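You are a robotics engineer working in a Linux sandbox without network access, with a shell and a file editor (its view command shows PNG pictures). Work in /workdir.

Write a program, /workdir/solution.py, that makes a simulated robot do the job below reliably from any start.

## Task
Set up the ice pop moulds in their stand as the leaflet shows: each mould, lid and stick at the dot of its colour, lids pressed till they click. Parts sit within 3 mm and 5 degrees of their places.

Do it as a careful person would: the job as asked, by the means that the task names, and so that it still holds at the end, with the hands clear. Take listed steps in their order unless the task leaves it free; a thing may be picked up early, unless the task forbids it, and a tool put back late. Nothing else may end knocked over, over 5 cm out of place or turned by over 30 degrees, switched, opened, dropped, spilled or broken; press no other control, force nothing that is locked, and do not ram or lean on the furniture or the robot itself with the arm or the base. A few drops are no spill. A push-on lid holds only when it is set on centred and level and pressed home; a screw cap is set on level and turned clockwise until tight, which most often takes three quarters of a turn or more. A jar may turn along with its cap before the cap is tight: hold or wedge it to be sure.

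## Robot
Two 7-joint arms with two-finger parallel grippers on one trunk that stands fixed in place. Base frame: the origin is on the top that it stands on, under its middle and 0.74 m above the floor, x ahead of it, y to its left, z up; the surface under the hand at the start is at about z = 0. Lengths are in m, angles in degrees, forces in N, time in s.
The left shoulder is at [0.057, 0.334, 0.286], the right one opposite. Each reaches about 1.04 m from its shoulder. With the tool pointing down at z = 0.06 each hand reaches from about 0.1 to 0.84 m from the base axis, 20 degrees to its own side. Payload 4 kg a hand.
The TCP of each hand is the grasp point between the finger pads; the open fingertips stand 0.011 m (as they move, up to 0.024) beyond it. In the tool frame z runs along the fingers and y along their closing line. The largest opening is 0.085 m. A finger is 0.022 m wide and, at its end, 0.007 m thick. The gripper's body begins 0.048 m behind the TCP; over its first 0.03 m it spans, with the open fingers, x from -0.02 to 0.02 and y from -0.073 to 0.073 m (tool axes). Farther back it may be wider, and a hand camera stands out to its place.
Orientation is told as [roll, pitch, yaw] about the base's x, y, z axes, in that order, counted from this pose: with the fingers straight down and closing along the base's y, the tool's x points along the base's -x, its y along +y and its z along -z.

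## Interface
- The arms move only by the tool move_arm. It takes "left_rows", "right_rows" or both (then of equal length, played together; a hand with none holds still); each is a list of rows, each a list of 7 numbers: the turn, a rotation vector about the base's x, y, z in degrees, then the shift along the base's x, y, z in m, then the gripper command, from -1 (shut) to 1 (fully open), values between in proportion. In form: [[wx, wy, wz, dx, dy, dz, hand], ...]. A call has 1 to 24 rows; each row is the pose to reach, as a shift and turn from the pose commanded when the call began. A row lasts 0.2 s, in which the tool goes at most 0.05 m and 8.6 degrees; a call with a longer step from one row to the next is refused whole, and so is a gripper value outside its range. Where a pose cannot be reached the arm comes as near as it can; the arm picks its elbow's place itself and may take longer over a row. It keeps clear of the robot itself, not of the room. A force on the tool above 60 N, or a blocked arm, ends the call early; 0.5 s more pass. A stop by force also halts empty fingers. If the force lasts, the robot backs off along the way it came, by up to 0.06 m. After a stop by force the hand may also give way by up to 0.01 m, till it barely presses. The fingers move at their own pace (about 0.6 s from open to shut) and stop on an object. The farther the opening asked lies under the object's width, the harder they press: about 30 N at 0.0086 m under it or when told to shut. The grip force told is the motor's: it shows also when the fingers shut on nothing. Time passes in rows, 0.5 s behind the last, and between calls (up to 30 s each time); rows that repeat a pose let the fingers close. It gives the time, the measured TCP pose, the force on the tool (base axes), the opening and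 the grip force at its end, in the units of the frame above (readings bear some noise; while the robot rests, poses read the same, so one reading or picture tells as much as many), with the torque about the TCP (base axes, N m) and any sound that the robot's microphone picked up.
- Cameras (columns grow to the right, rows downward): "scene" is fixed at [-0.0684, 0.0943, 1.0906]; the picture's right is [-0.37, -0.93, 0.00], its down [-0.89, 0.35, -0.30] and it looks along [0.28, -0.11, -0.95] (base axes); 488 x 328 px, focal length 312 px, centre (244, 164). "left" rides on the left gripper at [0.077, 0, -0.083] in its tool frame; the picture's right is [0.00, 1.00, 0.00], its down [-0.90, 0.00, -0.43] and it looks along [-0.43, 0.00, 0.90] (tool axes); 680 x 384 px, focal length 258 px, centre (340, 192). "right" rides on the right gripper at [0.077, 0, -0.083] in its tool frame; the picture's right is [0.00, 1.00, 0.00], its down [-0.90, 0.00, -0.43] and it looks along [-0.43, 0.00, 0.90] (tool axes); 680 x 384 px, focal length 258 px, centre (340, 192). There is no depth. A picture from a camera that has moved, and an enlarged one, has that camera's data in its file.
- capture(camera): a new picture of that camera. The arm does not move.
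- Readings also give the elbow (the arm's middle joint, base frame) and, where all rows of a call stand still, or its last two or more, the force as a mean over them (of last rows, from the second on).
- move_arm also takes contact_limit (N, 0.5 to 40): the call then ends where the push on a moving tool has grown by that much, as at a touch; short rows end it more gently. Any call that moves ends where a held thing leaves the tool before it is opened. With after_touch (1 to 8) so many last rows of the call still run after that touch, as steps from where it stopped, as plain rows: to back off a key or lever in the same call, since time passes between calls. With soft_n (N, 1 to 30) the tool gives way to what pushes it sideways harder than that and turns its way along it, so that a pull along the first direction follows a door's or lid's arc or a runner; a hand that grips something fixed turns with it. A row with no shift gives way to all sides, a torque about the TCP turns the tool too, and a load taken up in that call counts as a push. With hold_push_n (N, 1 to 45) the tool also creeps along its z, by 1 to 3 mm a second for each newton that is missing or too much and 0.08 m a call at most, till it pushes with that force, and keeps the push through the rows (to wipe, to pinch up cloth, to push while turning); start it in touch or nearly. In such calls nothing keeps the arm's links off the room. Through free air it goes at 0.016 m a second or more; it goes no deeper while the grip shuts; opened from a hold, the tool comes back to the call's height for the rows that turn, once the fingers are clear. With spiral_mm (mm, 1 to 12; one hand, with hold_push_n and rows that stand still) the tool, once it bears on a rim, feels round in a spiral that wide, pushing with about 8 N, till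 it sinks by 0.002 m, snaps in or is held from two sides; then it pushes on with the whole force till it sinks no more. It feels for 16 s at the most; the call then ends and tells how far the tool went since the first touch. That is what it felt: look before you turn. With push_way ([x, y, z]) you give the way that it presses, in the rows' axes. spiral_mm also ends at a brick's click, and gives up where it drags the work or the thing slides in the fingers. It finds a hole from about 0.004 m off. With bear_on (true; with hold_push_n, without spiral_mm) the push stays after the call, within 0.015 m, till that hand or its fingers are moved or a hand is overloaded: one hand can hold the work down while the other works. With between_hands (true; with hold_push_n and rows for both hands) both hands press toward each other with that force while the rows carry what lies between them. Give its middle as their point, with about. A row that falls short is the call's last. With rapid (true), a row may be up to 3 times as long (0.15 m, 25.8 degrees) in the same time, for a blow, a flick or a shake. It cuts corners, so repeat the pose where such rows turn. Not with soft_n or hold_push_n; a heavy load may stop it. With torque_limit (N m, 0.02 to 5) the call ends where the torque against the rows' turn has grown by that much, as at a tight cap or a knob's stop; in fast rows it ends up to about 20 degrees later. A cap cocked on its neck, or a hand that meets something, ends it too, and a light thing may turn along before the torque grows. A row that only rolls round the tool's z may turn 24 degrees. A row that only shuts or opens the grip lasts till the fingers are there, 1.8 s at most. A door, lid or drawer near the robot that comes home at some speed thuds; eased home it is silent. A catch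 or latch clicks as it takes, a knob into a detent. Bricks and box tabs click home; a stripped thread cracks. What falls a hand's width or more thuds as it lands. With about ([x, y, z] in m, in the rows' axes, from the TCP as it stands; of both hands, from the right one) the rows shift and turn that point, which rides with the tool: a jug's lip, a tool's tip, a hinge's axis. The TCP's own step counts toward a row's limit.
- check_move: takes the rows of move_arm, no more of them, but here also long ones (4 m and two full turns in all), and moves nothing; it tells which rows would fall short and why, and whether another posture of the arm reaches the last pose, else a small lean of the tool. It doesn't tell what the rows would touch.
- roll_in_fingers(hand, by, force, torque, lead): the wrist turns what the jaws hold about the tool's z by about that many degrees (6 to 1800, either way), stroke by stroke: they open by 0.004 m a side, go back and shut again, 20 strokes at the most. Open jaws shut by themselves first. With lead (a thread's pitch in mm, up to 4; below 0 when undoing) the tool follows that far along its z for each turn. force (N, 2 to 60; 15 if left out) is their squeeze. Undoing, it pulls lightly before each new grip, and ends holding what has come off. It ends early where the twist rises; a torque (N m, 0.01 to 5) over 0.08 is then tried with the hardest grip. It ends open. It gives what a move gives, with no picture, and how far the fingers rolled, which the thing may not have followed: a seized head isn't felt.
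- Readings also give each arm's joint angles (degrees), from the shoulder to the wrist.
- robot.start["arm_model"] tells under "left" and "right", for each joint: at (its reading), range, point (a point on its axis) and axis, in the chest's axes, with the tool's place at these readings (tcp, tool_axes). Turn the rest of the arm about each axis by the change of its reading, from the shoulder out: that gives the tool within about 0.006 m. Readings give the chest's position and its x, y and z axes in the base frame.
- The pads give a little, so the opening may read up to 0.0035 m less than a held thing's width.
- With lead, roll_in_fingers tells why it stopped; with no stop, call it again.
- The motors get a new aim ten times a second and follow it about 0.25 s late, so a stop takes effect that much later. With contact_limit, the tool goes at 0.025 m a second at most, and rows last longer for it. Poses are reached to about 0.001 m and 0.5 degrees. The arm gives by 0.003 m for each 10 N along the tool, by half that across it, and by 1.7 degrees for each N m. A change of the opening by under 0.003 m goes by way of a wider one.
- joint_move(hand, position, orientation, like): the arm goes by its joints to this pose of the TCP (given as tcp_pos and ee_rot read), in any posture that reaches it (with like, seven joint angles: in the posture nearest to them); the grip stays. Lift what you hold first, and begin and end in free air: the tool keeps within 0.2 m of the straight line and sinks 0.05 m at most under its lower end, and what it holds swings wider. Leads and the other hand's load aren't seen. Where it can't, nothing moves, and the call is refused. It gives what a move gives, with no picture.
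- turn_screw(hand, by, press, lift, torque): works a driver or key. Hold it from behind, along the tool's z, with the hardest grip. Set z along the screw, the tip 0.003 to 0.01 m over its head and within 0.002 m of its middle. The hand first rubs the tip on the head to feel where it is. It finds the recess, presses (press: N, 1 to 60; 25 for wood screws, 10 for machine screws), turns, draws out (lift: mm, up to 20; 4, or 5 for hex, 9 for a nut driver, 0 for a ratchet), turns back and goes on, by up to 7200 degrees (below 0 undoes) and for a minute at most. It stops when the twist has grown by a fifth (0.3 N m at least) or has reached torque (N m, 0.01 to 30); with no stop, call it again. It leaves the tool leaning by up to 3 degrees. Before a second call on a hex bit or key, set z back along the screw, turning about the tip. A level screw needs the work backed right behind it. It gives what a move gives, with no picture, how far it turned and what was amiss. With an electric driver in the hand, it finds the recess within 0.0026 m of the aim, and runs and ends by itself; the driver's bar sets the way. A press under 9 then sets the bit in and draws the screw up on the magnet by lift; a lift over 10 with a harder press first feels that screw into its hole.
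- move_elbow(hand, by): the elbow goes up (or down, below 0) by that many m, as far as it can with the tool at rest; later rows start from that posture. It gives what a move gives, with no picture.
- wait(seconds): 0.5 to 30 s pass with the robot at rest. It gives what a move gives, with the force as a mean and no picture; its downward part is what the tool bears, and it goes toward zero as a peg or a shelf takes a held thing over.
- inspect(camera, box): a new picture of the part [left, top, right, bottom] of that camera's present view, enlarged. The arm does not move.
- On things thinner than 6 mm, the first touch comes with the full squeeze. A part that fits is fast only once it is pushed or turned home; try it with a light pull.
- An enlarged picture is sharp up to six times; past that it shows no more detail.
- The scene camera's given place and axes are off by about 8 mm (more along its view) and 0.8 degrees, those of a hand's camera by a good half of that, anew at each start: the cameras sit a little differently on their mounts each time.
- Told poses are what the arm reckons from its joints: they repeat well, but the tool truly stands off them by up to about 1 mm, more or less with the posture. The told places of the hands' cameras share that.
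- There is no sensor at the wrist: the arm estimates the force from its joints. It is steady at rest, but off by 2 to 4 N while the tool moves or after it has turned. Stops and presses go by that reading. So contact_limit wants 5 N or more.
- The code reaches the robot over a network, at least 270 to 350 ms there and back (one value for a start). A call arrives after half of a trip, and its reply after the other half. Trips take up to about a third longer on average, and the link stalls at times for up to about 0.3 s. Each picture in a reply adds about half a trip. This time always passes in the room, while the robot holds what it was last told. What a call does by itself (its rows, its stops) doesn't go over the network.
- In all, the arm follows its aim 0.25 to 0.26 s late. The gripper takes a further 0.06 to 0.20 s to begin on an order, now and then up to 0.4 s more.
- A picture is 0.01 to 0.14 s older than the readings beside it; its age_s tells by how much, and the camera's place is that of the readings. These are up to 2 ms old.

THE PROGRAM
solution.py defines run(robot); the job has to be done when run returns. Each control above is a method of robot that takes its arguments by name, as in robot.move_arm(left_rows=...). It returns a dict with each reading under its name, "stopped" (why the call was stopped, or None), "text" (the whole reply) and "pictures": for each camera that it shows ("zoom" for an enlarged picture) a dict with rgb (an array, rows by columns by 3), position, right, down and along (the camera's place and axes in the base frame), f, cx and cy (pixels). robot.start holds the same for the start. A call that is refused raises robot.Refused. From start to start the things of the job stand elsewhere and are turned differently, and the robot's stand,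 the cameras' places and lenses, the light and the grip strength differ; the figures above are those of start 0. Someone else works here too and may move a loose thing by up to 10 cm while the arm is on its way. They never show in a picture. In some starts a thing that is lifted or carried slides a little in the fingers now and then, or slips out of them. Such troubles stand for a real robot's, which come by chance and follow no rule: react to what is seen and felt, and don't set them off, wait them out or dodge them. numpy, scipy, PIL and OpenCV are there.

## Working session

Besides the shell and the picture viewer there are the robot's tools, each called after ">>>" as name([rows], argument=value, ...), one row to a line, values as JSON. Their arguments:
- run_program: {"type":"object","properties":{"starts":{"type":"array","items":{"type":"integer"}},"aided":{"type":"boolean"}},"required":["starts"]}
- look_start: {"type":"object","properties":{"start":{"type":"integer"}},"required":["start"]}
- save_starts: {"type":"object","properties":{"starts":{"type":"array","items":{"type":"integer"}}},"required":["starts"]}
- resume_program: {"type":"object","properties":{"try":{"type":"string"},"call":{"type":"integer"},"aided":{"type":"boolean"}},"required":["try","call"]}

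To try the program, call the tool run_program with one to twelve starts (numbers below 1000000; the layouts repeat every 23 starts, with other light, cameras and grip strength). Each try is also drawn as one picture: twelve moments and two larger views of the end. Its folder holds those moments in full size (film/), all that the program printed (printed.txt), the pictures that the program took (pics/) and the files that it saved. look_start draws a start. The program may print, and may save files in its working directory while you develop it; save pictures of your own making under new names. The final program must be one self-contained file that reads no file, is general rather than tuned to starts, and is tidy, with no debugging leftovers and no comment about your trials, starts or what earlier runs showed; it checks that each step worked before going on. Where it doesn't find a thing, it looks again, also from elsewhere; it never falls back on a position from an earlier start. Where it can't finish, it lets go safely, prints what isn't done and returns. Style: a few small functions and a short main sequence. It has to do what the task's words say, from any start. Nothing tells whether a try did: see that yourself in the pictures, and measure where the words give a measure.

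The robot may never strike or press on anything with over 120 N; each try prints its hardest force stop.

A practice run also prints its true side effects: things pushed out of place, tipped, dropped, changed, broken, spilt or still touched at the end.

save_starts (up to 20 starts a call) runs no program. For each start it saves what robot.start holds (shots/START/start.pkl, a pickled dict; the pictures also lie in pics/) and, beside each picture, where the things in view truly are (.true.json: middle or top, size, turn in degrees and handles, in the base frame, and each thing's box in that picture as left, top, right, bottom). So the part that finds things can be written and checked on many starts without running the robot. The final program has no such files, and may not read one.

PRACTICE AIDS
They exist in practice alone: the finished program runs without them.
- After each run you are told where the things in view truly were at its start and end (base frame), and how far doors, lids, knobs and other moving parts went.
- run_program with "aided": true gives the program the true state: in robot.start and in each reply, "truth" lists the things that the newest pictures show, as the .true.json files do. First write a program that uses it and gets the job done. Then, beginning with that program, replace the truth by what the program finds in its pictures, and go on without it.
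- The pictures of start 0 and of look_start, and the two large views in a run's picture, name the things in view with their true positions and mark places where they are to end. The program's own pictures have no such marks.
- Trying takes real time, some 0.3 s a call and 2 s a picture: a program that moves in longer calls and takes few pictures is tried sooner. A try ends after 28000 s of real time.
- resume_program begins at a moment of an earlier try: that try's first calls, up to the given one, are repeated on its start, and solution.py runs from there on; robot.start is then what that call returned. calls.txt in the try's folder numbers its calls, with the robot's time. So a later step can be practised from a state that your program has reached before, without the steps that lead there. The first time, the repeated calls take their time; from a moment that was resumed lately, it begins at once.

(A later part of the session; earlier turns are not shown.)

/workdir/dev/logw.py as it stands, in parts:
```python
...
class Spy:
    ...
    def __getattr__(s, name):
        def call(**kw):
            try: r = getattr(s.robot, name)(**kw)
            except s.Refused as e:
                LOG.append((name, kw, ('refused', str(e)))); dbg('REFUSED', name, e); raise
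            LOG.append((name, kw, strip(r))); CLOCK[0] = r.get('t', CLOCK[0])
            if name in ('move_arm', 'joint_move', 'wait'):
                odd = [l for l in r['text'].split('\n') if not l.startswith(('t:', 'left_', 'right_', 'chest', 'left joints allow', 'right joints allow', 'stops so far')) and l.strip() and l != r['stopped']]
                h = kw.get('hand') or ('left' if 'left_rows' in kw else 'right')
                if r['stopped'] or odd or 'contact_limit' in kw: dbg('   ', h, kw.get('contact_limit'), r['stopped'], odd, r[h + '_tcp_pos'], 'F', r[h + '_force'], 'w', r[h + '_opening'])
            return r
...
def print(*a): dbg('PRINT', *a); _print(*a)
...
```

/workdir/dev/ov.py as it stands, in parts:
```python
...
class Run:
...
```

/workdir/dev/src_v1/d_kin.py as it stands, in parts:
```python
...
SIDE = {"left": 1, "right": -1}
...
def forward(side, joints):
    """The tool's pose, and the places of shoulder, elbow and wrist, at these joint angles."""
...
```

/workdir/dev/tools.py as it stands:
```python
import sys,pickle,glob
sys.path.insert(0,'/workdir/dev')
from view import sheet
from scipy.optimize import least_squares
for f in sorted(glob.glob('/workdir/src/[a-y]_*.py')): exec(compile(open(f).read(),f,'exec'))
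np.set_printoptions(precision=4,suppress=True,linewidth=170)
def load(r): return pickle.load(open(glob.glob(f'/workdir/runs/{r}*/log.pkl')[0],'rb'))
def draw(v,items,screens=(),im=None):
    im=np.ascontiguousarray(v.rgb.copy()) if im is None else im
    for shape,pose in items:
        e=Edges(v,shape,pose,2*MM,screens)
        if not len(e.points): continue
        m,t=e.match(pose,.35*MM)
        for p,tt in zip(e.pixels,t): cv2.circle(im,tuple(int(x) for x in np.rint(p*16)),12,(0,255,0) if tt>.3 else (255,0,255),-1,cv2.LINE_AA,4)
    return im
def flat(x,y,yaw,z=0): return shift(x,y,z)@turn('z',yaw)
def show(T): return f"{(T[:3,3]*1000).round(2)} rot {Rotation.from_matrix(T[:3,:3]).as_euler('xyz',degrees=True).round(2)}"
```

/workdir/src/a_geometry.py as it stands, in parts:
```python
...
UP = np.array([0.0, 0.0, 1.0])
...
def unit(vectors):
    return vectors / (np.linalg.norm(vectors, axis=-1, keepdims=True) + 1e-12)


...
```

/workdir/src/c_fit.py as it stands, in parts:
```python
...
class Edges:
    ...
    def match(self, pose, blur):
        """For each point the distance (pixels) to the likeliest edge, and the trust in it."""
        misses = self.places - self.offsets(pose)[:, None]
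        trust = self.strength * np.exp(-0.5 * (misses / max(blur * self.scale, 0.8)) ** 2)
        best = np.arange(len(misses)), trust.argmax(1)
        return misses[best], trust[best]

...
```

>>> run_program(starts=[1,2,3,4,5,7,9,10,12,15], aided=true)

```text
start 1: the program ran to its end; ended at 749 s after 435 calls; force stops 0; side effects: none; picture: runs/013_start1/film.png
truly, at the start (base frame, m): mould stand middle [0.275, -0.011, 0.043], turned -93.0 degrees; slotted plate middle [0.396, -0.028, 0.005], turned -96.0 degrees; red mould middle [0.407, 0.213, 0.042], turned -129.0 degrees; red stick middle [0.429, -0.383, 0.06], turned -104.0 degrees; orange mould middle [0.096, 0.131, 0.042], turned 31.0 degrees; orange stick middle [0.447, -0.312, 0.06], turned -104.0 degrees; yellow mould middle [0.276, 0.413, 0.042], turned 79.0 degrees; yellow stick middle [0.42, -0.416, 0.06], turned -104.0 degrees; green stick middle [0.465, -0.24, 0.06], turned -104.0 degrees; blue mould middle [0.284, 0.291, 0.042], turned -124.0 degrees; blue stick middle [0.438, -0.347, 0.06], turned -104.0 degrees; purple mould middle [0.166, 0.342, 0.042], turned 72.0 degrees; purple stick middle [0.456, -0.276, 0.06], turned -104.0 degrees; red lid middle [0.153, -0.284, 0.011], turned -113.0 degrees; orange lid middle [0.286, -0.42, 0.011], turned 143.0 degrees; yellow lid middle [0.076, -0.164, 0.011], turned 113.0 degrees
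truly, at the end (base frame, m): mould stand middle [0.275, -0.011, 0.043], turned -93.0 degrees; slotted plate middle [0.279, -0.011, 0.079], turned -93.0 degrees; red mould middle [0.286, 0.105, 0.053], turned -93.0 degrees; orange mould middle [0.284, 0.058, 0.053], turned 87.0 degrees; yellow mould middle [0.281, 0.013, 0.053], turned -94.0 degrees; green mould middle [0.278, -0.033, 0.053], turned 87.0 degrees; blue mould middle [0.276, -0.079, 0.053], turned -93.0 degrees; blue stick middle [0.276, -0.079, 0.092], turned -94.0 degrees; purple mould middle [0.273, -0.126, 0.053], turned 87.0 degrees; purple stick middle [0.273, -0.126, 0.092], turned -93.0 degrees; red lid middle [0.286, 0.105, 0.1], turned -93.0 degrees; orange lid middle [0.284, 0.058, 0.1], turned -93.0 degrees; yellow lid middle [0.281, 0.013, 0.1], turned 86.0 degrees; green lid middle [0.278, -0.033, 0.1], turned -93.0 degrees; blue lid middle [0.276, -0.079, 0.1], turned -94.0 degrees; purple lid middle [0.273, -0.126, 0.1], turned 87.0 degrees
purple mould: its place doesn't show clearly
t 748 real 949 cpu 49 calls 435

start 2: the program ran to its end; ended at 269 s after 152 calls; force stops 0; side effects: pops mould green is still touched; picture: runs/013_start2/film.png
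truly, at the start (base frame, m): mould stand middle [0.264, -0.037, 0.043], turned -85.0 degrees; slotted plate middle [0.39, -0.03, 0.005], turned -90.0 degrees; red mould middle [0.257, 0.175, 0.042], turned -100.0 degrees; red stick middle [0.479, -0.325, 0.06], turned -106.0 degrees; orange mould middle [0.136, 0.147, 0.042], turned -2.0 degrees; orange stick middle [0.499, -0.254, 0.06], turned -106.0 degrees; yellow mould middle [0.338, 0.394, 0.042], turned -90.0 degrees; yellow stick middle [0.469, -0.358, 0.06], turned -106.0 degrees; green mould middle [0.189, 0.288, 0.042], turned 59.0 degrees; green stick middle [0.519, -0.182, 0.06], turned -106.0 degrees; blue mould middle [0.344, 0.195, 0.042], turned 10.0 degrees; blue stick middle [0.489, -0.289, 0.06], turned -106.0 degrees; purple mould middle [0.283, 0.331, 0.042], turned -139.0 degrees; purple stick middle [0.509, -0.218, 0.06], turned -106.0 degrees; red lid middle [0.082, -0.221, 0.011], turned -115.0 degrees; orange lid middle [0.206, -0.51, 0.011], turned -102.0 degrees
truly, at the end (base frame, m): mould stand middle [0.264, -0.037, 0.043], turned -85.0 degrees; slotted plate middle [0.268, -0.036, 0.079], turned -85.0 degrees; red mould middle [0.258, 0.079, 0.053], turned -85.0 degrees; red stick middle [0.479, -0.325, 0.06], turned -106.0 degrees; orange mould middle [0.263, 0.034, 0.053], turned 95.0 degrees; orange stick middle [0.499, -0.254, 0.06], turned -106.0 degrees; yellow mould middle [0.266, -0.012, 0.053], turned 95.0 degrees; yellow stick middle [0.469, -0.358, 0.06], turned -106.0 degrees; green mould middle [0.19, 0.289, 0.16], turned 59.0 degrees; green stick middle [0.519, -0.182, 0.06], turned -106.0 degrees; blue mould middle [0.344, 0.195, 0.042], turned 10.0 degrees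; blue stick middle [0.489, -0.289, 0.06], turned -106.0 degrees; purple mould middle [0.283, 0.331, 0.042], turned -139.0 degrees; purple stick middle [0.509, -0.218, 0.06], turned -106.0 degrees; red lid middle [0.082, -0.221, 0.011], turned -115.0 degrees; orange lid middle [0.206, -0.51, 0.011], turned -102.0 degrees
green mould: the right hand was held up
green mould: the right hand was held up
green mould: the right hand was held up
green mould: the right hand was held up
green mould: the right hand was held up
green mould: the right hand was held up
Traceback (most recent call last):
  File "solution.py", line 1298, in run
    try: _run(Spy(robot))
         ~~~~^^^^^^^^^^^^
  File "solution.py", line 1235, in run
    install(scene, part)
    ~~~~~~~^^^^^^^^^^^^^
  File "solution.py", line 1227, in install
    raise Trouble("giving up")
<run_path>.Trouble: giving up

t 268 real 384 cpu 25 calls 152

start 3: the program ran to its end; ended at 770 s after 453 calls; force stops 0; side effects: none; picture: runs/013_start3/film.png
truly, at the start (base frame, m): mould stand middle [0.158, -0.022, 0.043], turned -95.0 degrees; slotted plate middle [0.341, -0.023, 0.005], turned -83.0 degrees; red mould middle [0.355, 0.198, 0.042], turned -9.0 degrees; red stick middle [0.427, -0.4, 0.06], turned -86.0 degrees; orange mould middle [0.266, 0.192, 0.042], turned -167.0 degrees; orange stick middle [0.421, -0.326, 0.06], turned -86.0 degrees; yellow mould middle [0.335, 0.331, 0.042], turned -90.0 degrees; yellow stick middle [0.429, -0.434, 0.06], turned -86.0 degrees; green mould middle [0.198, 0.215, 0.042], turned 85.0 degrees; green stick middle [0.415, -0.252, 0.06], turned -86.0 degrees; blue mould middle [0.496, 0.2, 0.042], turned 44.0 degrees; blue stick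 middle [0.424, -0.363, 0.06], turned -86.0 degrees; purple mould middle [0.236, 0.275, 0.042], turned -93.0 degrees; purple stick middle [0.418, -0.289, 0.06], turned -86.0 degrees; red lid middle [0.22, -0.299, 0.011], turned -138.0 degrees; orange lid middle [0.253, -0.374, 0.011], turned 7.0 degrees
truly, at the end (base frame, m): mould stand middle [0.158, -0.022, 0.043], turned -95.0 degrees; slotted plate middle [0.161, -0.023, 0.079], turned -95.0 degrees; red mould middle [0.173, 0.092, 0.053], turned -95.0 degrees; red stick middle [0.173, 0.091, 0.092], turned -95.0 degrees; orange mould middle [0.168, 0.047, 0.053], turned 85.0 degrees; orange stick middle [0.168, 0.047, 0.092], turned -95.0 degrees; yellow mould middle [0.163, 0.001, 0.053], turned -95.0 degrees; yellow stick middle [0.162, 0.001, 0.092], turned -95.0 degrees; green mould middle [0.159, -0.045, 0.053], turned 85.0 degrees; green stick middle [0.159, -0.045, 0.092], turned -95.0 degrees; blue mould middle [0.155, -0.091, 0.053], turned 85.0 degrees; blue stick middle [0.424, -0.363, 0.06], turned -86.0 degrees; purple mould middle [0.15, -0.137, 0.053], turned -95.0 degrees; purple stick middle [0.151, -0.137, 0.092], turned -95.0 degrees; red lid middle [0.173, 0.092, 0.1], turned -95.0 degrees; orange lid middle [0.168, 0.047, 0.1], turned 85.0 degrees
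yellow lid: it is not where it was
blue lid: the left hand was held up
blue lid: the left hand was held up
blue lid: the left hand was held up
blue lid: the left hand was held up
blue lid: the left hand was held up
blue lid: the left hand was held up
t 770 real 989 cpu 45 calls 453

start 4: the program ran to its end; ended at 728 s after 429 calls; force stops 0; side effects: none; picture: runs/013_start4/film.png
truly, at the start (base frame, m): mould stand middle [0.228, -0.066, 0.043], turned -92.0 degrees; slotted plate middle [0.39, -0.08, 0.005], turned -90.0 degrees; red mould middle [0.383, 0.119, 0.042], turned 61.0 degrees; red stick middle [0.456, -0.462, 0.06], turned -99.0 degrees; orange mould middle [0.111, 0.056, 0.042], turned 160.0 degrees; orange stick middle [0.467, -0.388, 0.06], turned -99.0 degrees; yellow mould middle [0.36, 0.271, 0.042], turned -41.0 degrees; yellow stick middle [0.45, -0.495, 0.06], turned -99.0 degrees; green mould middle [0.08, 0.199, 0.042], turned -132.0 degrees; green stick middle [0.478, -0.315, 0.06], turned -99.0 degrees; blue mould middle [0.26, 0.157, 0.042], turned -45.0 degrees; blue stick middle [0.461, -0.425, 0.06], turned -99.0 degrees; purple mould middle [0.243, 0.319, 0.042], turned -60.0 degrees; purple stick middle [0.472, -0.352, 0.06], turned -99.0 degrees; red lid middle [0.28, -0.302, 0.011], turned -27.0 degrees; orange lid middle [0.385, -0.521, 0.011], turned 4.0 degrees
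truly, at the end (base frame, m): mould stand middle [0.228, -0.066, 0.043], turned -92.0 degrees; slotted plate middle [0.232, -0.067, 0.079], turned -92.0 degrees; red mould middle [0.236, 0.049, 0.053], turned 88.0 degrees; red stick middle [0.237, 0.049, 0.092], turned -92.0 degrees; orange mould middle [0.235, 0.002, 0.053], turned 88.0 degrees; orange stick middle [0.235, 0.002, 0.092], turned -92.0 degrees; yellow mould middle [0.233, -0.044, 0.053], turned -92.0 degrees; yellow stick middle [0.233, -0.044, 0.092], turned -93.0 degrees; green mould middle [0.232, -0.089, 0.053], turned 88.0 degrees; green stick middle [0.232, -0.089, 0.092], turned -92.0 degrees; blue mould middle [0.23, -0.136, 0.053], turned -92.0 degrees; blue stick middle [0.23, -0.136, 0.092], turned -91.0 degrees; purple mould middle [0.228, -0.182, 0.053], turned -92.0 degrees; purple stick middle [0.227, -0.183, 0.092], turned -92.0 degrees; red lid middle [0.236, 0.049, 0.1], turned 88.0 degrees; orange lid middle [0.235, 0.002, 0.1], turned 88.0 degrees
t 727 real 917 cpu 43 calls 429

start 5: the program ran to its end; ended at 801 s after 479 calls; force stops 0; side effects: none; picture: runs/013_start5/film.png
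truly, at the start (base frame, m): mould stand middle [0.195, -0.043, 0.043], turned 107.0 degrees; slotted plate middle [0.372, 0.039, 0.005], turned -84.0 degrees; red mould middle [0.235, 0.173, 0.042], turned -158.0 degrees; red stick middle [0.427, -0.391, 0.06], turned -88.0 degrees; orange mould middle [0.104, 0.195, 0.042], turned -149.0 degrees; orange stick middle [0.424, -0.317, 0.06], turned -88.0 degrees; yellow mould middle [0.456, 0.24, 0.042], turned 162.0 degrees; yellow stick middle [0.429, -0.425, 0.06], turned -88.0 degrees; green mould middle [0.195, 0.26, 0.042], turned 116.0 degrees; green stick middle [0.422, -0.243, 0.06], turned -88.0 degrees; blue mould middle [0.302, 0.261, 0.042], turned 160.0 degrees; blue stick middle [0.426, -0.354, 0.06], turned -88.0 degrees; purple mould middle [0.255, 0.362, 0.042], turned -53.0 degrees; purple stick middle [0.423, -0.28, 0.06], turned -88.0 degrees; red lid middle [0.125, -0.259, 0.011], turned 97.0 degrees; orange lid middle [0.27, -0.441, 0.011], turned -86.0 degrees
truly, at the end (base frame, m): mould stand middle [0.195, -0.043, 0.043], turned 107.0 degrees; slotted plate middle [0.191, -0.045, 0.079], turned -73.0 degrees; red mould middle [0.225, -0.155, 0.053], turned 107.0 degrees; red stick middle [0.225, -0.155, 0.092], turned -73.0 degrees; orange mould middle [0.211, -0.111, 0.053], turned -73.0 degrees; orange stick middle [0.212, -0.11, 0.092], turned -73.0 degrees; yellow mould middle [0.198, -0.067, 0.053], turned 108.0 degrees; yellow stick middle [0.198, -0.067, 0.092], turned -72.0 degrees; green mould middle [0.185, -0.024, 0.053], turned 107.0 degrees; blue mould middle [0.171, 0.021, 0.053], turned 107.0 degrees; blue stick middle [0.425, -0.355, 0.06], turned -88.0 degrees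; purple mould middle [0.158, 0.065, 0.053], turned -73.0 degrees; purple stick middle [0.158, 0.065, 0.092], turned -73.0 degrees; red lid middle [0.225, -0.155, 0.1], turned 107.0 degrees; orange lid middle [0.211, -0.111, 0.1], turned -73.0 degrees; yellow lid middle [0.198, -0.067, 0.1], turned -72.0 degrees
orange lid: the right hand was held up
orange lid: the right hand was held up
orange lid: the right hand was held up
orange lid: the fingers don't get round it
blue lid: the right hand was held up
blue lid: the right hand was held up
blue lid: the right hand was held up
blue lid: the right hand was held up
blue lid: the right hand was held up
blue lid: the right hand was held up
purple lid: the right hand was held up
green stick: it is not where it was
t 801 real 1037 cpu 50 calls 479

start 7: the program ran to its end; ended at 736 s after 427 calls; force stops 0; side effects: none; picture: runs/013_start7/film.png
truly, at the start (base frame, m): mould stand middle [0.272, -0.205, 0.043], turned -93.0 degrees; slotted plate middle [0.395, -0.147, 0.005], turned -91.0 degrees; red mould middle [0.3, 0.009, 0.042], turned 15.0 degrees; red stick middle [0.522, -0.514, 0.06], turned -62.0 degrees; orange mould middle [0.082, -0.076, 0.042], turned -141.0 degrees; orange stick middle [0.487, -0.449, 0.06], turned -62.0 degrees; yellow mould middle [0.273, 0.206, 0.042], turned -18.0 degrees; yellow stick middle [0.539, -0.544, 0.06], turned -62.0 degrees; green mould middle [0.228, 0.127, 0.042], turned -36.0 degrees; green stick middle [0.452, -0.384, 0.06], turned -62.0 degrees; blue mould middle [0.303, 0.093, 0.042], turned 174.0 degrees; blue stick middle [0.505, -0.481, 0.06], turned -62.0 degrees; purple mould middle [0.158, 0.062, 0.042], turned -82.0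 degrees; purple stick middle [0.469, -0.416, 0.06], turned -62.0 degrees; red lid middle [0.244, -0.473, 0.011], turned -95.0 degrees; orange lid middle [0.275, -0.567, 0.011], turned 23.0 degrees
truly, at the end (base frame, m): mould stand middle [0.272, -0.205, 0.043], turned -93.0 degrees; slotted plate middle [0.275, -0.205, 0.079], turned -93.0 degrees; red mould middle [0.28, -0.091, 0.053], turned 87.0 degrees; orange mould middle [0.278, -0.136, 0.053], turned -93.0 degrees; orange stick middle [0.278, -0.136, 0.092], turned -93.0 degrees; yellow mould middle [0.275, -0.182, 0.053], turned 87.0 degrees; yellow stick middle [0.276, -0.182, 0.092], turned -93.0 degrees; green mould middle [0.274, -0.229, 0.053], turned -93.0 degrees; green stick middle [0.273, -0.229, 0.092], turned -93.0 degrees; blue mould middle [0.272, -0.275, 0.053], turned 87.0 degrees; blue stick middle [0.272, -0.275, 0.092], turned -93.0 degrees; purple mould middle [0.269, -0.321, 0.053], turned -93.0 degrees; purple stick middle [0.269, -0.321, 0.092], turned -93.0 degrees; red lid middle [0.28, -0.091, 0.1], turned -92.0 degrees; orange lid middle [0.278, -0.136, 0.1], turned 87.0 degrees; yellow lid middle [0.275, -0.182, 0.1], turned 88.0 degrees
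t 736 real 989 cpu 48 calls 427

start 9: the program ran to its end; ended at 780 s after 438 calls; force stops 0; side effects: none; picture: runs/013_start9/film.png
truly, at the start (base frame, m): mould stand middle [0.261, -0.08, 0.043], turned -90.0 degrees; slotted plate middle [0.402, -0.083, 0.005], turned -91.0 degrees; red mould middle [0.263, 0.157, 0.042], turned 141.0 degrees; red stick middle [0.446, -0.448, 0.06], turned -84.0 degrees; orange mould middle [0.12, 0.053, 0.042], turned -39.0 degrees; orange stick middle [0.437, -0.375, 0.06], turned -84.0 degrees; yellow mould middle [0.276, 0.356, 0.042], turned -113.0 degrees; yellow stick middle [0.449, -0.482, 0.06], turned -84.0 degrees; green mould middle [0.146, 0.182, 0.042], turned 49.0 degrees; green stick middle [0.429, -0.301, 0.06], turned -84.0 degrees; blue mould middle [0.387, 0.276, 0.042], turned -115.0 degrees; blue stick middle [0.442, -0.412, 0.06], turned -84.0 degrees; purple stick middle [0.433, -0.338, 0.06], turned -84.0 degrees; orange lid middle [0.261, -0.302, 0.011], turned -55.0 degrees; yellow lid middle [0.025, -0.204, 0.011], turned 67.0 degrees; green lid middle [0.336, -0.369, 0.011], turned -100.0 degrees
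truly, at the end (base frame, m): mould stand middle [0.261, -0.08, 0.043], turned -90.0 degrees; slotted plate middle [0.265, -0.08, 0.079], turned -90.0 degrees; red mould middle [0.265, 0.035, 0.053], turned 90.0 degrees; red stick middle [0.266, 0.035, 0.092], turned -90.0 degrees; orange mould middle [0.265, -0.011, 0.053], turned -89.0 degrees; orange stick middle [0.265, -0.011, 0.092], turned -89.0 degrees; yellow mould middle [0.265, -0.056, 0.053], turned 90.0 degrees; yellow stick middle [0.265, -0.056, 0.092], turned -90.0 degrees; green mould middle [0.266, -0.103, 0.053], turned 90.0 degrees; green stick middle [0.266, -0.103, 0.092], turned -89.0 degrees; blue mould middle [0.266, -0.148, 0.053], turned -90.0 degrees; blue stick middle [0.266, -0.148, 0.092], turned -90.0 degrees; purple mould middle [0.266, -0.194, 0.053], turned -90.0 degrees; purple stick middle [0.267, -0.194, 0.092], turned -90.0 degrees; red lid middle [0.265, 0.035, 0.1], turned -90.0 degrees; orange lid middle [0.265, -0.011, 0.1], turned -89.0 degrees
green lid: it is not where it was
doubt blue stick 0.5496404713945531 (np.float64(0.0010600031111031253), np.float64(0.4419877235501177))
t 780 real 987 cpu 46 calls 438

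start 10: the program ran to its end; ended at 813 s after 460 calls; force stops 0; side effects: none; picture: runs/013_start10/film.png
truly, at the start (base frame, m): mould stand middle [0.149, -0.087, 0.043], turned 74.0 degrees; slotted plate middle [0.348, -0.127, 0.005], turned -102.0 degrees; red mould middle [0.38, 0.077, 0.042], turned -74.0 degrees; red stick middle [0.443, -0.492, 0.06], turned -104.0 degrees; orange mould middle [0.303, 0.076, 0.042], turned -92.0 degrees; orange stick middle [0.461, -0.42, 0.06], turned -104.0 degrees; yellow mould middle [0.318, 0.259, 0.042], turned -140.0 degrees; yellow stick middle [0.434, -0.525, 0.06], turned -104.0 degrees; green mould middle [0.112, 0.189, 0.042], turned -9.0 degrees; green stick middle [0.479, -0.349, 0.06], turned -104.0 degrees; blue mould middle [0.259, 0.151, 0.042], turned -62.0 degrees; blue stick middle [0.452, -0.456, 0.06], turned -104.0 degrees; purple mould middle [0.197, 0.277, 0.042], turned -129.0 degrees; purple stick middle [0.47, -0.385, 0.06], turned -104.0 degrees; red lid middle [0.181, -0.407, 0.011], turned -165.0 degrees; orange lid middle [0.416, -0.589, 0.011], turned 73.0 degrees
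truly, at the end (base frame, m): mould stand middle [0.149, -0.087, 0.043], turned 74.0 degrees; slotted plate middle [0.146, -0.086, 0.079], turned -106.0 degrees; red mould middle [0.114, -0.196, 0.053], turned 74.0 degrees; red stick middle [0.114, -0.195, 0.092], turned -105.0 degrees; orange mould middle [0.127, -0.153, 0.053], turned -106.0 degrees; orange stick middle [0.127, -0.153, 0.092], turned -105.0 degrees; yellow mould middle [0.139, -0.108, 0.053], turned 74.0 degrees; yellow stick middle [0.139, -0.109, 0.092], turned -106.0 degrees; green mould middle [0.151, -0.064, 0.053], turned -106.0 degrees; green stick middle [0.152, -0.064, 0.092], turned -106.0 degrees; blue mould middle [0.164, -0.02, 0.053], turned -106.0 degrees; blue stick middle [0.164, -0.019, 0.092], turned -106.0 degrees; purple mould middle [0.177, 0.026, 0.053], turned -106.0 degrees; purple stick middle [0.177, 0.026, 0.092], turned -107.0 degrees; red lid middle [0.114, -0.196, 0.1], turned -106.0 degrees; orange lid middle [0.127, -0.153, 0.1], turned -106.0 degrees
orange lid: it is not where it was
blue lid: the right hand was held up
t 813 real 1044 cpu 48 calls 460

start 12: the program ran to its end; ended at 764 s after 436 calls; force stops 0; side effects: none; picture: runs/013_start12/film.png
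truly, at the start (base frame, m): mould stand middle [0.208, -0.03, 0.043], turned 103.0 degrees; slotted plate middle [0.359, -0.022, 0.005], turned 85.0 degrees; red mould middle [0.336, 0.226, 0.042], turned 70.0 degrees; red stick middle [0.507, -0.348, 0.06], turned -89.0 degrees; orange mould middle [0.147, 0.194, 0.042], turned -53.0 degrees; orange stick middle [0.506, -0.274, 0.06], turned -89.0 degrees; yellow mould middle [0.301, 0.294, 0.042], turned 7.0 degrees; yellow stick middle [0.507, -0.383, 0.06], turned -89.0 degrees; green stick middle [0.505, -0.2, 0.06], turned -89.0 degrees; blue mould middle [0.399, 0.208, 0.042], turned -6.0 degrees; blue stick middle [0.506, -0.311, 0.06], turned -89.0 degrees; purple mould middle [0.237, 0.418, 0.042], turned -52.0 degrees; purple stick middle [0.505, -0.237, 0.06], turned -89.0 degrees; red lid middle [0.245, -0.342, 0.011], turned 90.0 degrees; orange lid middle [0.378, -0.387, 0.011], turned -163.0 degrees; yellow lid middle [0.169, -0.274, 0.011], turned 144.0 degrees
truly, at the end (base frame, m): mould stand middle [0.208, -0.03, 0.043], turned 103.0 degrees; slotted plate middle [0.204, -0.031, 0.079], turned 103.0 degrees; red mould middle [0.23, -0.142, 0.053], turned 103.0 degrees; orange mould middle [0.219, -0.098, 0.053], turned 103.0 degrees; yellow mould middle [0.208, -0.053, 0.053], turned 103.0 degrees; green mould middle [0.198, -0.008, 0.053], turned 103.0 degrees; blue mould middle [0.187, 0.036, 0.053], turned -77.0 degrees; blue stick middle [0.187, 0.037, 0.092], turned -78.0 degrees; purple mould middle [0.177, 0.081, 0.053], turned -77.0 degrees; purple stick middle [0.178, 0.081, 0.092], turned -78.0 degrees; red lid middle [0.23, -0.142, 0.1], turned 103.0 degrees; orange lid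 middle [0.219, -0.098, 0.1], turned -77.0 degrees; yellow lid middle [0.208, -0.053, 0.1], turned 103.0 degrees; green lid middle [0.198, -0.008, 0.1], turned -77.0 degrees; blue lid middle [0.187, 0.036, 0.1], turned 103.0 degrees; purple lid middle [0.177, 0.081, 0.1], turned -77.0 degrees
t 764 real 968 cpu 44 calls 436

start 15: the program ran to its end; ended at 774 s after 429 calls; force stops 0; side effects: none; picture: runs/013_start15/film.png
truly, at the start (base frame, m): mould stand middle [0.424, -0.205, 0.043], turned -161.0 degrees; slotted plate middle [0.453, 0.006, 0.005], turned 0.0 degrees; red mould middle [0.222, -0.014, 0.042], turned -106.0 degrees; red stick middle [0.779, 0.031, 0.06], turned -34.0 degrees; orange mould middle [0.194, -0.212, 0.042], turned 166.0 degrees; orange stick middle [0.718, 0.073, 0.06], turned -34.0 degrees; yellow mould middle [0.116, -0.115, 0.042], turned -109.0 degrees; yellow stick middle [0.807, 0.012, 0.06], turned -34.0 degrees; green mould middle [0.2, -0.118, 0.042], turned -38.0 degrees; green stick middle [0.657, 0.114, 0.06], turned -34.0 degrees; blue mould middle [0.234, 0.043, 0.042], turned 92.0 degrees; blue stick middle [0.748, 0.052, 0.06], turned -34.0 degrees; purple mould middle [0.047, -0.231, 0.042], turned -88.0 degrees; purple stick middle [0.687, 0.094, 0.06], turned -34.0 degrees; red lid middle [0.746, -0.194, 0.011], turned -69.0 degrees; orange lid middle [0.864, -0.104, 0.011], turned 171.0 degrees
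truly, at the end (base frame, m): mould stand middle [0.424, -0.205, 0.043], turned -161.0 degrees; slotted plate middle [0.426, -0.209, 0.079], turned 19.0 degrees; red mould middle [0.535, -0.171, 0.053], turned -161.0 degrees; red stick middle [0.535, -0.171, 0.092], turned 19.0 degrees; orange mould middle [0.492, -0.187, 0.053], turned -162.0 degrees; orange stick middle [0.493, -0.187, 0.092], turned 17.0 degrees; yellow mould middle [0.449, -0.202, 0.053], turned 19.0 degrees; yellow stick middle [0.449, -0.202, 0.092], turned 19.0 degrees; green mould middle [0.405, -0.217, 0.053], turned 19.0 degrees; green stick middle [0.405, -0.217, 0.092], turned -162.0 degrees; blue mould middle [0.362, -0.232, 0.053], turned 19.0 degrees; blue stick middle [0.362, -0.232, 0.092], turned -161.0 degrees; purple mould middle [0.318, -0.247, 0.053], turned -161.0 degrees; purple stick middle [0.318, -0.247, 0.092], turned -162.0 degrees; red lid middle [0.535, -0.171, 0.1], turned -161.0 degrees; orange lid middle [0.492, -0.187, 0.1], turned 19.0 degrees
doubt red stick 0.7869317742720178 (np.float64(0.005210983545789615), np.float64(0.39681788031816745))
t 774 real 1005 cpu 45 calls 429
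```

```bash
cd /workdir/dev && cat > ev.py <<'E'
# events of runs: prints, odd replies, slides, poor fits
import sys,re,glob
for d in sorted(glob.glob(f'/workdir/runs/{sys.argv[1]}*'),key=lambda d:int(d.split('start')[-1])):
    try: L=open(d+'/notes.txt').read().split('\n')
    except Exception: continue
    print('##',d.split('/')[-1]); cur='';last=None;n=0
    for l in L:
        if '====' in l: cur=' '.join(l.split()[4:11])
        l=l.replace('the force on the tool changed by as much as was asked; the commanded pose now lies on the row\'s line, as far along as the tool got','LIMIT').replace('stopped in ','')
        odd='PRINT' in l or 'REFUSED' in l or (re.match(r'\[\d+ t\d+\]     ',l) and not re.search(r"(None|LIMIT) \[(\"row \d+ \(\w+ hand\): LIMIT\")?(, )?('heard: snap')?(, )?(\"row \d+ \(\w+ hand\): LIMIT\")?\]",l))
        m=re.search(r'fit (\w+) v1 ([\d.]+) d\[(.*?)\] r\[(.*?)\]',l)
        if odd:
            key=re.sub(r'[-\d.]+','',l)
            if cur!=last: print('  --',cur); last=cur; seen=set()
            if key not in seen: print(l[:int(sys.argv[2]) if len(sys.argv)>2 else 300])
            seen.add(key)
E
python3 ev.py 013 330
```

```text
## 013_start1
  -- purple mould right w29 o43 lean24 cost3.6
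[174 t324] PRINT purple mould: its place doesn't show clearly
## 013_start2
  -- green mould right w50 o64 lean0 cost1.2
[129 t252]     right None None ['right hand out of reach, approached as far as the arm can: row 3 (row 3: the arm would meet the other arm; short by 0.008 m and 0.0 degrees)'] [0.1895, 0.2892, 0.2138] F [-3.0, -1.8, 0.5] w 0.0499
[129 t252] PRINT green mould: the right hand was held up
## 013_start3
  -- yellow lid left w14 o28 lean0 cost1.9
[237 t429] PRINT yellow lid: it is not where it was
  -- blue lid left w14 o28 lean35 cost5.6
[303 t533]     left None None ['left hand out of reach, approached as far as the arm can: row 2 (row 2: the arm would meet the other arm; short by 0.015 m and 0.0 degrees)'] [0.1486, -0.3162, 0.2909] F [-0.4, 1.2, 2.3] w 0.0275
[303 t533] PRINT blue lid: the left hand was held up
## 013_start4
## 013_start5
  -- orange lid right w14 o28 lean12 cost1.0
[217 t408]     right None row 16 (right hand): the arm was blocked (upper arm on something outside); the commanded pose is now the measured one ['the right upper arm leant on something, up to 58 N', 'hardest press of base, trunk or arm so far: 55 N'] [0.3004, -0.4528, 0.1775] F [-3.2, -1.5, -2.0] w 0.0279
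[217 t408] PRINT orange lid: the right hand was held up
[219 t410]     right None None ['hardest press of base, trunk or arm so far: 55 N'] [0.3005, -0.4526, 0.2182] F [-3.9, -1.0, -3.6] w 0.0279
[222 t413]     right None None ['the right upper arm leant on something, up to 37 N', 'hardest press of base, trunk or arm so far: 55 N'] [0.274, -0.4422, 0.1517] F [-2.3, -2.2, -2.1] w 0.0279
[229 t421]     right None row 3 (right hand): the arm was blocked; the commanded pose is now the measured one ['the right upper arm leant on something, up to 27 N', 'hardest press of base, trunk or arm so far: 60 N'] [0.2747, -0.4448, 0.106] F [-2.7, -2.8, 0.6] w 0.0279
[238 t431]     right 8.0 row 1 (right hand): the arm was blocked (upper arm on something outside); the commanded pose is now the measured one ['the right upper arm leant on something, up to 67 N', 'hardest press of base, trunk or arm so far: 65 N'] [0.2748, -0.4445, 0.0859] F [1.2, -0.1, -0.5] w 0.0279
[240 t434] PRINT orange lid: the fingers don't get round it
[249 t445]     right 8.0 None ['hardest press of base, trunk or arm so far: 65 N'] [0.2725, -0.4401, 0.0374] F [1.6, -2.0, 1.8] w 0.0279
[259 t459]     right 8.0 row 1 (right hand): LIMIT ['heard: snap', 'hardest press of base, trunk or arm so far: 65 N'] [0.2146, -0.1103, 0.1265] F [0.8, -0.9, 1.3] w 0.0141
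[260 t460]     right 17.5 row 1 (right hand): LIMIT ['hardest press of base, trunk or arm so far: 65 N'] [0.2147, -0.1103, 0.1256] F [-0.1, 1.0, -1.8] w 0.0141
  -- yellow lid left w14 o28 lean0 cost0.8
[265 t469]     right None None ['hardest press of base, trunk or arm so far: 65 N'] [0.3451, -0.4068, 0.7222] F [1.3, 0.5, 0.5] w 0.0205
[266 t471]     left None None ['hardest press of base, trunk or arm so far: 65 N'] [0.3456, 0.4057, 0.7229] F [0.4, 1.3, -1.3] w 0.0279
[271 t482]     left 8.0 None ['hardest press of base, trunk or arm so far: 65 N'] [0.2164, -0.2816, 0.0365] F [0.8, -2.0, 0.4] w 0.0279
[285 t499]     left 8.0 row 1 (left hand): LIMIT ['heard: snap', 'hardest press of base, trunk or arm so far: 65 N'] [0.1993, -0.0674, 0.1259] F [-0.4, 0.9, 1.8] w 0.0141
[286 t501]     left 17.5 row 1 (left hand): LIMIT ['hardest press of base, trunk or arm so far: 65 N'] [0.1992, -0.0676, 0.1257] F [0.2, -2.3, 0.1] w 0.0141
  -- green lid left w14 o28 lean0 cost1.4
[291 t507]     left None None ['hardest press of base, trunk or arm so far: 65 N'] [0.1983, -0.0656, 0.1703] F [-0.1, -1.8, 0.0] w 0.0279
[295 t516]     left 8.0 None ['hardest press of base, trunk or arm so far: 65 N'] [0.2726, -0.3473, 0.0352] F [-0.9, 0.4, 0.8] w 0.0279
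[312 t537]     left 8.0 row 1 (left hand): LIMIT ['heard: snap', 'hardest press of base, trunk or arm so far: 65 N'] [0.1859, -0.0234, 0.125] F [0.4, 0.3, 0.2] w 0.0141
[313 t539]     left 17.5 row 1 (left hand): LIMIT ['hardest press of base, trunk or arm so far: 65 N'] [0.186, -0.0236, 0.1243] F [-0.8, -2.4, -0.1] w 0.0141
  -- blue lid right w24 o38 lean24 cost2.3
[318 t549]     left None None ['hardest press of base, trunk or arm so far: 65 N'] [0.3463, 0.4053, 0.7214] F [-2.1, -1.0, -0.5] w 0.02
[319 t550]     right None None ['hardest press of base, trunk or arm so far: 65 N'] [0.3446, -0.4072, 0.7222] F [0.9, -0.3, 1.4] w 0.0385
[320 t554]     right None row 14 (right hand): the arm was blocked (upper arm on something outside); the commanded pose is now the measured one ['the right upper arm leant on something, up to 29 N', 'hardest press of base, trunk or arm so far: 65 N'] [0.3176, -0.5273, 0.2724] F [0.5, 0.8, -1.1] w 0.0385
[320 t554] PRINT blue lid: the right hand was held up
[322 t556]     right None None ['the right upper arm leant on something, up to 11 N', 'hardest press of base, trunk or arm so far: 65 N'] [0.3187, -0.5263, 0.3132] F [0.2, 1.3, -3.0] w 0.0385
  -- purple lid right w14 o28 lean12 cost1.2
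[349 t586]     right None None ['hardest press of base, trunk or arm so far: 85 N'] [0.2141, -0.4844, 0.2506] F [-0.5, 0.7, -2.8] w 0.0284
[350 t587]     right None row 4 (right hand): the arm was blocked (upper arm on something outside); the commanded pose is now the measured one ['the right upper arm leant on something, up to 29 N', 'hardest press of base, trunk or arm so far: 85 N'] [0.2591, -0.4708, 0.2392] F [0.6, 1.6, -2.2] w 0.0284
[350 t587] PRINT purple lid: the right hand was held up
[352 t589]     right None None ['the right upper arm leant on something, up to 10 N', 'hardest press of base, trunk or arm so far: 85 N'] [0.2589, -0.4701, 0.279] F [-1.3, 1.0, -4.3] w 0.0284
[358 t599]     right 8.0 None ['hardest press of base, trunk or arm so far: 85 N'] [0.4112, -0.1707, 0.037] F [-0.6, -1.9, 0.0] w 0.0284
[369 t615]     right 8.0 row 1 (right hand): LIMIT ['heard: snap', 'hardest press of base, trunk or arm so far: 85 N'] [0.161, 0.0664, 0.1261] F [0.9, 0.4, -0.3] w 0.0141
[370 t616]     right 17.5 row 1 (right hand): LIMIT ['hardest press of base, trunk or arm so far: 85 N'] [0.1611, 0.0661, 0.1255] F [-1.7, 0.2, -0.2] w 0.0141
  -- red stick right w6 o20 lean0 cost0.3
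[375 t622]     right None None ['hardest press of base, trunk or arm so far: 85 N'] [0.1613, 0.0661, 0.1715] F [-0.6, -1.9, -0.9] w 0.0205
[378 t630]     right 8.0 None ['hardest press of base, trunk or arm so far: 85 N'] [0.4273, -0.3915, 0.1177] F [-0.4, -1.5, 3.2] w 0.02
[380 t632]     right None None ['the right upper arm leant on something, up to 36 N', 'hardest press of base, trunk or arm so far: 85 N'] [0.4267, -0.3909, 0.1187] F [0.5, -1.2, 0.5] w 0.0064
[389 t648]     right 8.0 row 4 (right hand): LIMIT ['hardest press of base, trunk or arm so far: 85 N'] [0.2262, -0.1546, 0.1504] F [-1.8, -1.6, 1.9] w 0.0064
  -- orange stick right w6 o20 lean0 cost0.1
[393 t652]     right None None ['hardest press of base, trunk or arm so far: 85 N'] [0.2274, -0.1553, 0.1952] F [-1.3, -1.4, -1.3] w 0.02
[396 t658]     right 8.0 None ['hardest press of base, trunk or arm so far: 85 N'] [0.4239, -0.3186, 0.1181] F [-1.0, -1.3, 0.8] w 0.02
[407 t676]     right 8.0 row 4 (right hand): LIMIT ['hardest press of base, trunk or arm so far: 85 N'] [0.2122, -0.1106, 0.1506] F [-0.5, -1.2, 1.4] w 0.0064
  -- yellow stick right w6 o20 lean0 cost0.1
[411 t681]     right None None ['hardest press of base, trunk or arm so far: 85 N'] [0.2119, -0.1112, 0.196] F [0.7, 0.0, -0.8] w 0.02
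[414 t688]     right 8.0 None ['hardest press of base, trunk or arm so far: 85 N'] [0.4286, -0.4235, 0.1182] F [1.1, -1.4, 1.1] w 0.02
[426 t708]     right 8.0 row 4 (right hand): LIMIT ['hardest press of base, trunk or arm so far: 85 N'] [0.1986, -0.0668, 0.1504] F [0.4, -1.1, 2.2] w 0.0064
  -- green stick right w6 o20 lean0 cost0.1
[430 t713]     right None None ['hardest press of base, trunk or arm so far: 85 N'] [0.199, -0.0669, 0.1938] F [1.1, -0.6, -0.1] w 0.0209
[432 t715] PRINT green stick: it is not where it was
[447 t746]     right 8.0 None ['hardest press of base, trunk or arm so far: 85 N'] [0.4211, -0.244, 0.1171] F [-1.1, -0.7, 0.9] w 0.0209
[457 t762]     right 8.0 row 4 (right hand): LIMIT ['hardest press of base, trunk or arm so far: 85 N'] [0.1857, -0.0233, 0.1498] F [1.1, 1.8, 1.5] w 0.0064
  -- purple stick right w6 o20 lean0 cost0.1
[461 t767]     right None None ['hardest press of base, trunk or arm so far: 85 N'] [0.1858, -0.0236, 0.1947] F [0.4, 0.1, -1.7] w 0.02
[464 t774]     right 8.0 None ['hardest press of base, trunk or arm so far: 85 N'] [0.4223, -0.2824, 0.1175] F [0.7, -2.2, 1.5] w 0.02
[475 t792]     right 8.0 row 4 (right hand): LIMIT ['hardest press of base, trunk or arm so far: 85 N'] [0.1577, 0.0651, 0.1504] F [0.0, -1.8, 1.8] w 0.0064
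## 013_start7
## 013_start9
  -- green lid left w24 o38 lean12 cost1.5
[254 t462] PRINT green lid: it is not where it was
  -- blue stick right w6 o20 lean0 cost0.1
[419 t745] PRINT doubt blue stick 0.5496404713945531 (np.float64(0.0010600031111031253), np.float64(0.4419877235501177))
## 013_start10
  -- orange lid right w24 o38 lean12 cost1.9
[210 t384] PRINT orange lid: it is not where it was
  -- blue lid right w14 o28 lean0 cost0.8
[302 t547]     right None row 16 (right hand): the held thing left the tool; the commanded pose is now the measured one ['heard: thud'] [0.1633, -0.02, 0.1654] F [0.2, 0.0, 0.0] w 0.0
[302 t547] PRINT blue lid: the right hand was held up
## 013_start12
## 013_start15
  -- red stick left w14 o28 lean24 cost2.2
[333 t600] PRINT doubt red stick 0.7869317742720178 (np.float64(0.005210983545789615), np.float64(0.39681788031816745))
```

```bash
cd /workdir/dev && sed -i "s/'stops so far'))/'stops so far', 'hardest press'))/" logw.py && cat > r7.py <<'E'
from ov import *
def swivel(side,q):
    tool,(s,e,w)=forward(side,np.array(q)); a=unit(w-s); aside=unit(np.cross(UP,a)); return np.degrees(np.arctan2((e-s)@aside,(e-s)@np.cross(a,aside)))
if __name__=='__main__':
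  r=Run(sys.argv[1]); a,b=int(sys.argv[2]),int(sys.argv[3])
  for i,l in enumerate(r.log[a-1:b],a):
    if l[0] in('move_arm','joint_move'):
        h=l[1].get('hand') or ('left' if 'left_rows' in l[1] else 'right'); q=l[2][h+'_joint angles']
        print(i,l[0][:4],h[0],len(l[1].get(h+'_rows',[])),l[2]['t'],l[2][h+'_tcp_pos'],'el',l[2][h+'_elbow'],np.round(q).astype(int).tolist(),'sw',round(swivel(SIDE[h],q)),'LEANT' if 'leant' in l[2]['text'] else '')
E
python3 r7.py 013_start5 196 250; python3 - <<'E'
import pickle,glob,numpy as np
for d in sorted(glob.glob('/workdir/runs/013*')):
    L=pickle.load(open(d+'/log.pkl','rb'))['log']; o=[]
    for h in('left','right'):
        e=np.array([l[2][h+'_elbow'] for l in L if isinstance(l[2],dict) and h+'_elbow' in l[2]]); o.append(f"{h} y {e[:,1].min():.2f} {e[:,1].max():.2f} x{e[:,0].min():.2f} z{e[:,2].min():.2f}")
    print(d[-7:],o)
E
```

```text
196 move l 3 373.2 [0.1315, -0.2579, 0.0381] el [0.231, 0.0121, 0.5031] [63, 59, -17, 69, -10, 58, -73] sw 15 
198 move l 1 375.2 [0.1315, -0.258, 0.0388] el [0.2299, 0.0131, 0.504] [63, 59, -17, 69, -10, 58, -73] sw 15 
199 move l 4 376.9 [0.1316, -0.2579, 0.0839] el [0.223, 0.0259, 0.527] [63, 55, -17, 68, -11, 62, -74] sw 14 
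200 move l 3 378.4 [0.1317, -0.2582, 0.1634] el [0.214, 0.048, 0.558] [62, 50, -19, 64, -10, 72, -78] sw 15 
201 move l 5 380.4 [0.233, -0.1527, 0.1673] el [0.2519, 0.1362, 0.6061] [46, 41, -17, 81, -14, 66, -72] sw 12 
203 move l 1 382.3 [0.231, -0.1544, 0.1674] el [0.2511, 0.1342, 0.606] [47, 41, -17, 81, -13, 66, -71] sw 12 
205 move l 2 385.0 [0.232, -0.153, 0.1387] el [0.2581, 0.1281, 0.5969] [47, 43, -17, 84, -13, 61, -70] sw 12 
207 move l 1 386.8 [0.2311, -0.1535, 0.1377] el [0.2599, 0.1281, 0.5958] [46, 43, -18, 84, -14, 61, -70] sw 12 
209 move l 1 389.2 [0.2311, -0.1539, 0.128] el [0.261, 0.123, 0.592] [47, 44, -17, 84, -13, 60, -70] sw 12 
210 move l 1 390.8 [0.2315, -0.1538, 0.1277] el [0.262, 0.1241, 0.5921] [47, 44, -17, 84, -14, 60, -69] sw 12 
211 move l 1 391.8 [0.2309, -0.1541, 0.1279] el [0.26, 0.1221, 0.592] [47, 44, -17, 84, -13, 60, -70] sw 12 
212 move l 1 393.5 [0.2308, -0.1541, 0.1279] el [0.26, 0.1221, 0.592] [47, 44, -17, 84, -13, 60, -70] sw 12 
213 move l 3 395.1 [0.2302, -0.1536, 0.1719] el [0.2482, 0.1371, 0.6091] [47, 40, -17, 82, -14, 66, -71] sw 11 
215 move l 22 401.3 [0.345, 0.4062, 0.723] el [-0.084, 0.3251, 0.6809] [-4, -20, 2, 60, 7, 91, -5] sw 9 
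216 move r 1 402.8 [0.3444, -0.4064, 0.7224] el [-0.0182, -0.4819, 0.6711] [-111, 24, -163, 60, 54, 105, -33] sw -72 
217 move r 16 407.7 [0.3004, -0.4528, 0.1775] el [0.108, -0.5989, 0.6061] [-77, 41, -89, 122, 45, 75, -31] sw -50 LEANT
219 move r 3 409.7 [0.3005, -0.4526, 0.2182] el [0.087, -0.584, 0.6201] [-81, 38, -94, 117, 40, 80, -27] sw -50 
221 move r 1 411.4 [0.3004, -0.4526, 0.2178] el [0.087, -0.584, 0.6201] [-81, 38, -94, 117, 40, 80, -27] sw -50 
222 move r 3 412.9 [0.274, -0.4422, 0.1517] el [0.1189, -0.613, 0.592] [-76, 44, -86, 126, 45, 74, -31] sw -51 LEANT
223 move r 3 415.0 [0.273, -0.4475, 0.1438] el [0.118, -0.5991, 0.6041] [-76, 42, -82, 126, 45, 70, -29] sw -47 LEANT
225 move r 3 417.0 [0.2727, -0.4469, 0.184] el [0.0908, -0.582, 0.622] [-80, 38, -88, 122, 39, 75, -24] sw -46 
227 move r 1 418.6 [0.2727, -0.4468, 0.1839] el [0.0919, -0.5819, 0.6223] [-80, 38, -88, 122, 39, 75, -24] sw -46 
228 move r 2 419.9 [0.2743, -0.4413, 0.1504] el [0.1171, -0.5981, 0.6051] [-76, 42, -83, 125, 43, 71, -28] sw -48 
229 move r 3 421.4 [0.2747, -0.4448, 0.106] el [0.149, -0.6131, 0.5841] [-70, 46, -75, 128, 50, 65, -33] sw -47 LEANT
231 move r 3 423.4 [0.2747, -0.4438, 0.1461] el [0.12, -0.597, 0.6059] [-75, 41, -81, 125, 43, 70, -28] sw -47 LEANT
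233 move r 1 425.0 [0.2748, -0.4434, 0.1457] el [0.121, -0.5971, 0.6059] [-75, 41, -81, 125, 43, 70, -28] sw -47 
234 move r 1 426.2 [0.2748, -0.4436, 0.1515] el [0.117, -0.5969, 0.606] [-76, 41, -83, 125, 43, 71, -28] sw -47 
235 move r 1 427.3 [0.2747, -0.4412, 0.1513] el [0.115, -0.5961, 0.608] [-76, 41, -83, 125, 43, 70, -28] sw -47 
236 move r 3 428.7 [0.2744, -0.4451, 0.0892] el [0.1588, -0.6131, 0.581] [-69, 46, -72, 130, 53, 62, -36] sw -46 LEANT
238 move r 3 430.6 [0.2748, -0.4445, 0.0859] el [0.1618, -0.613, 0.581] [-68, 46, -72, 131, 54, 61, -36] sw -46 LEANT
240 move r 3 433.8 [0.2752, -0.449, 0.0738] el [0.1711, -0.6, 0.589] [-66, 45, -66, 132, 55, 57, -36] sw -42 LEANT
242 move r 3 435.9 [0.2746, -0.4489, 0.1138] el [0.137, -0.5829, 0.6132] [-71, 40, -72, 129, 47, 61, -29] sw -41 
244 move r 1 437.6 [0.2748, -0.4489, 0.1137] el [0.1378, -0.583, 0.6131] [-71, 40, -72, 129, 47, 61, -29] sw -41 
245 move r 3 439.0 [0.275, -0.4485, 0.1513] el [0.1099, -0.57, 0.6282] [-76, 36, -79, 126, 41, 67, -25] sw -41 
246 move r 1 440.1 [0.2735, -0.4405, 0.1502] el [0.1129, -0.5751, 0.624] [-75, 37, -79, 126, 40, 67, -24] sw -42 
247 move r 3 441.7 [0.2733, -0.4405, 0.0868] el [0.1621, -0.5971, 0.5949] [-67, 44, -68, 130, 50, 58, -32] sw -42 
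249 move r 3 445.1 [0.2725, -0.4401, 0.0374] el [0.204, -0.6132, 0.563] [-62, 50, -60, 133, 61, 52, -40] sw -42 
_start1 ['left y -0.03 0.42 x-0.08 z0.40', 'right y -0.40 0.01 x-0.09 z0.48']
start10 ['left y -0.05 0.38 x-0.09 z0.40', 'right y -0.51 -0.00 x-0.09 z0.54']
start12 ['left y -0.03 0.43 x-0.08 z0.40', 'right y -0.53 -0.01 x-0.08 z0.47']
start15 ['left y 0.02 0.37 x-0.08 z0.47', 'right y -0.52 -0.17 x-0.09 z0.42']
_start2 ['left y 0.18 0.40 x-0.08 z0.61', 'right y -0.34 -0.00 x-0.08 z0.52']
_start3 ['left y -0.01 0.49 x-0.08 z0.38', 'right y -0.41 0.03 x-0.08 z0.44']
_start4 ['left y -0.05 0.39 x-0.09 z0.46', 'right y -0.48 -0.05 x-0.08 z0.55']
_start5 ['left y -0.05 0.39 x-0.09 z0.40', 'right y -0.62 0.01 x-0.08 z0.41']
_start7 ['left y 0.01 0.34 x-0.08 z0.47', 'right y -0.56 -0.05 x-0.08 z0.55']
_start9 ['left y -0.01 0.49 x-0.08 z0.42', 'right y -0.56 0.01 x-0.08 z0.44']
```

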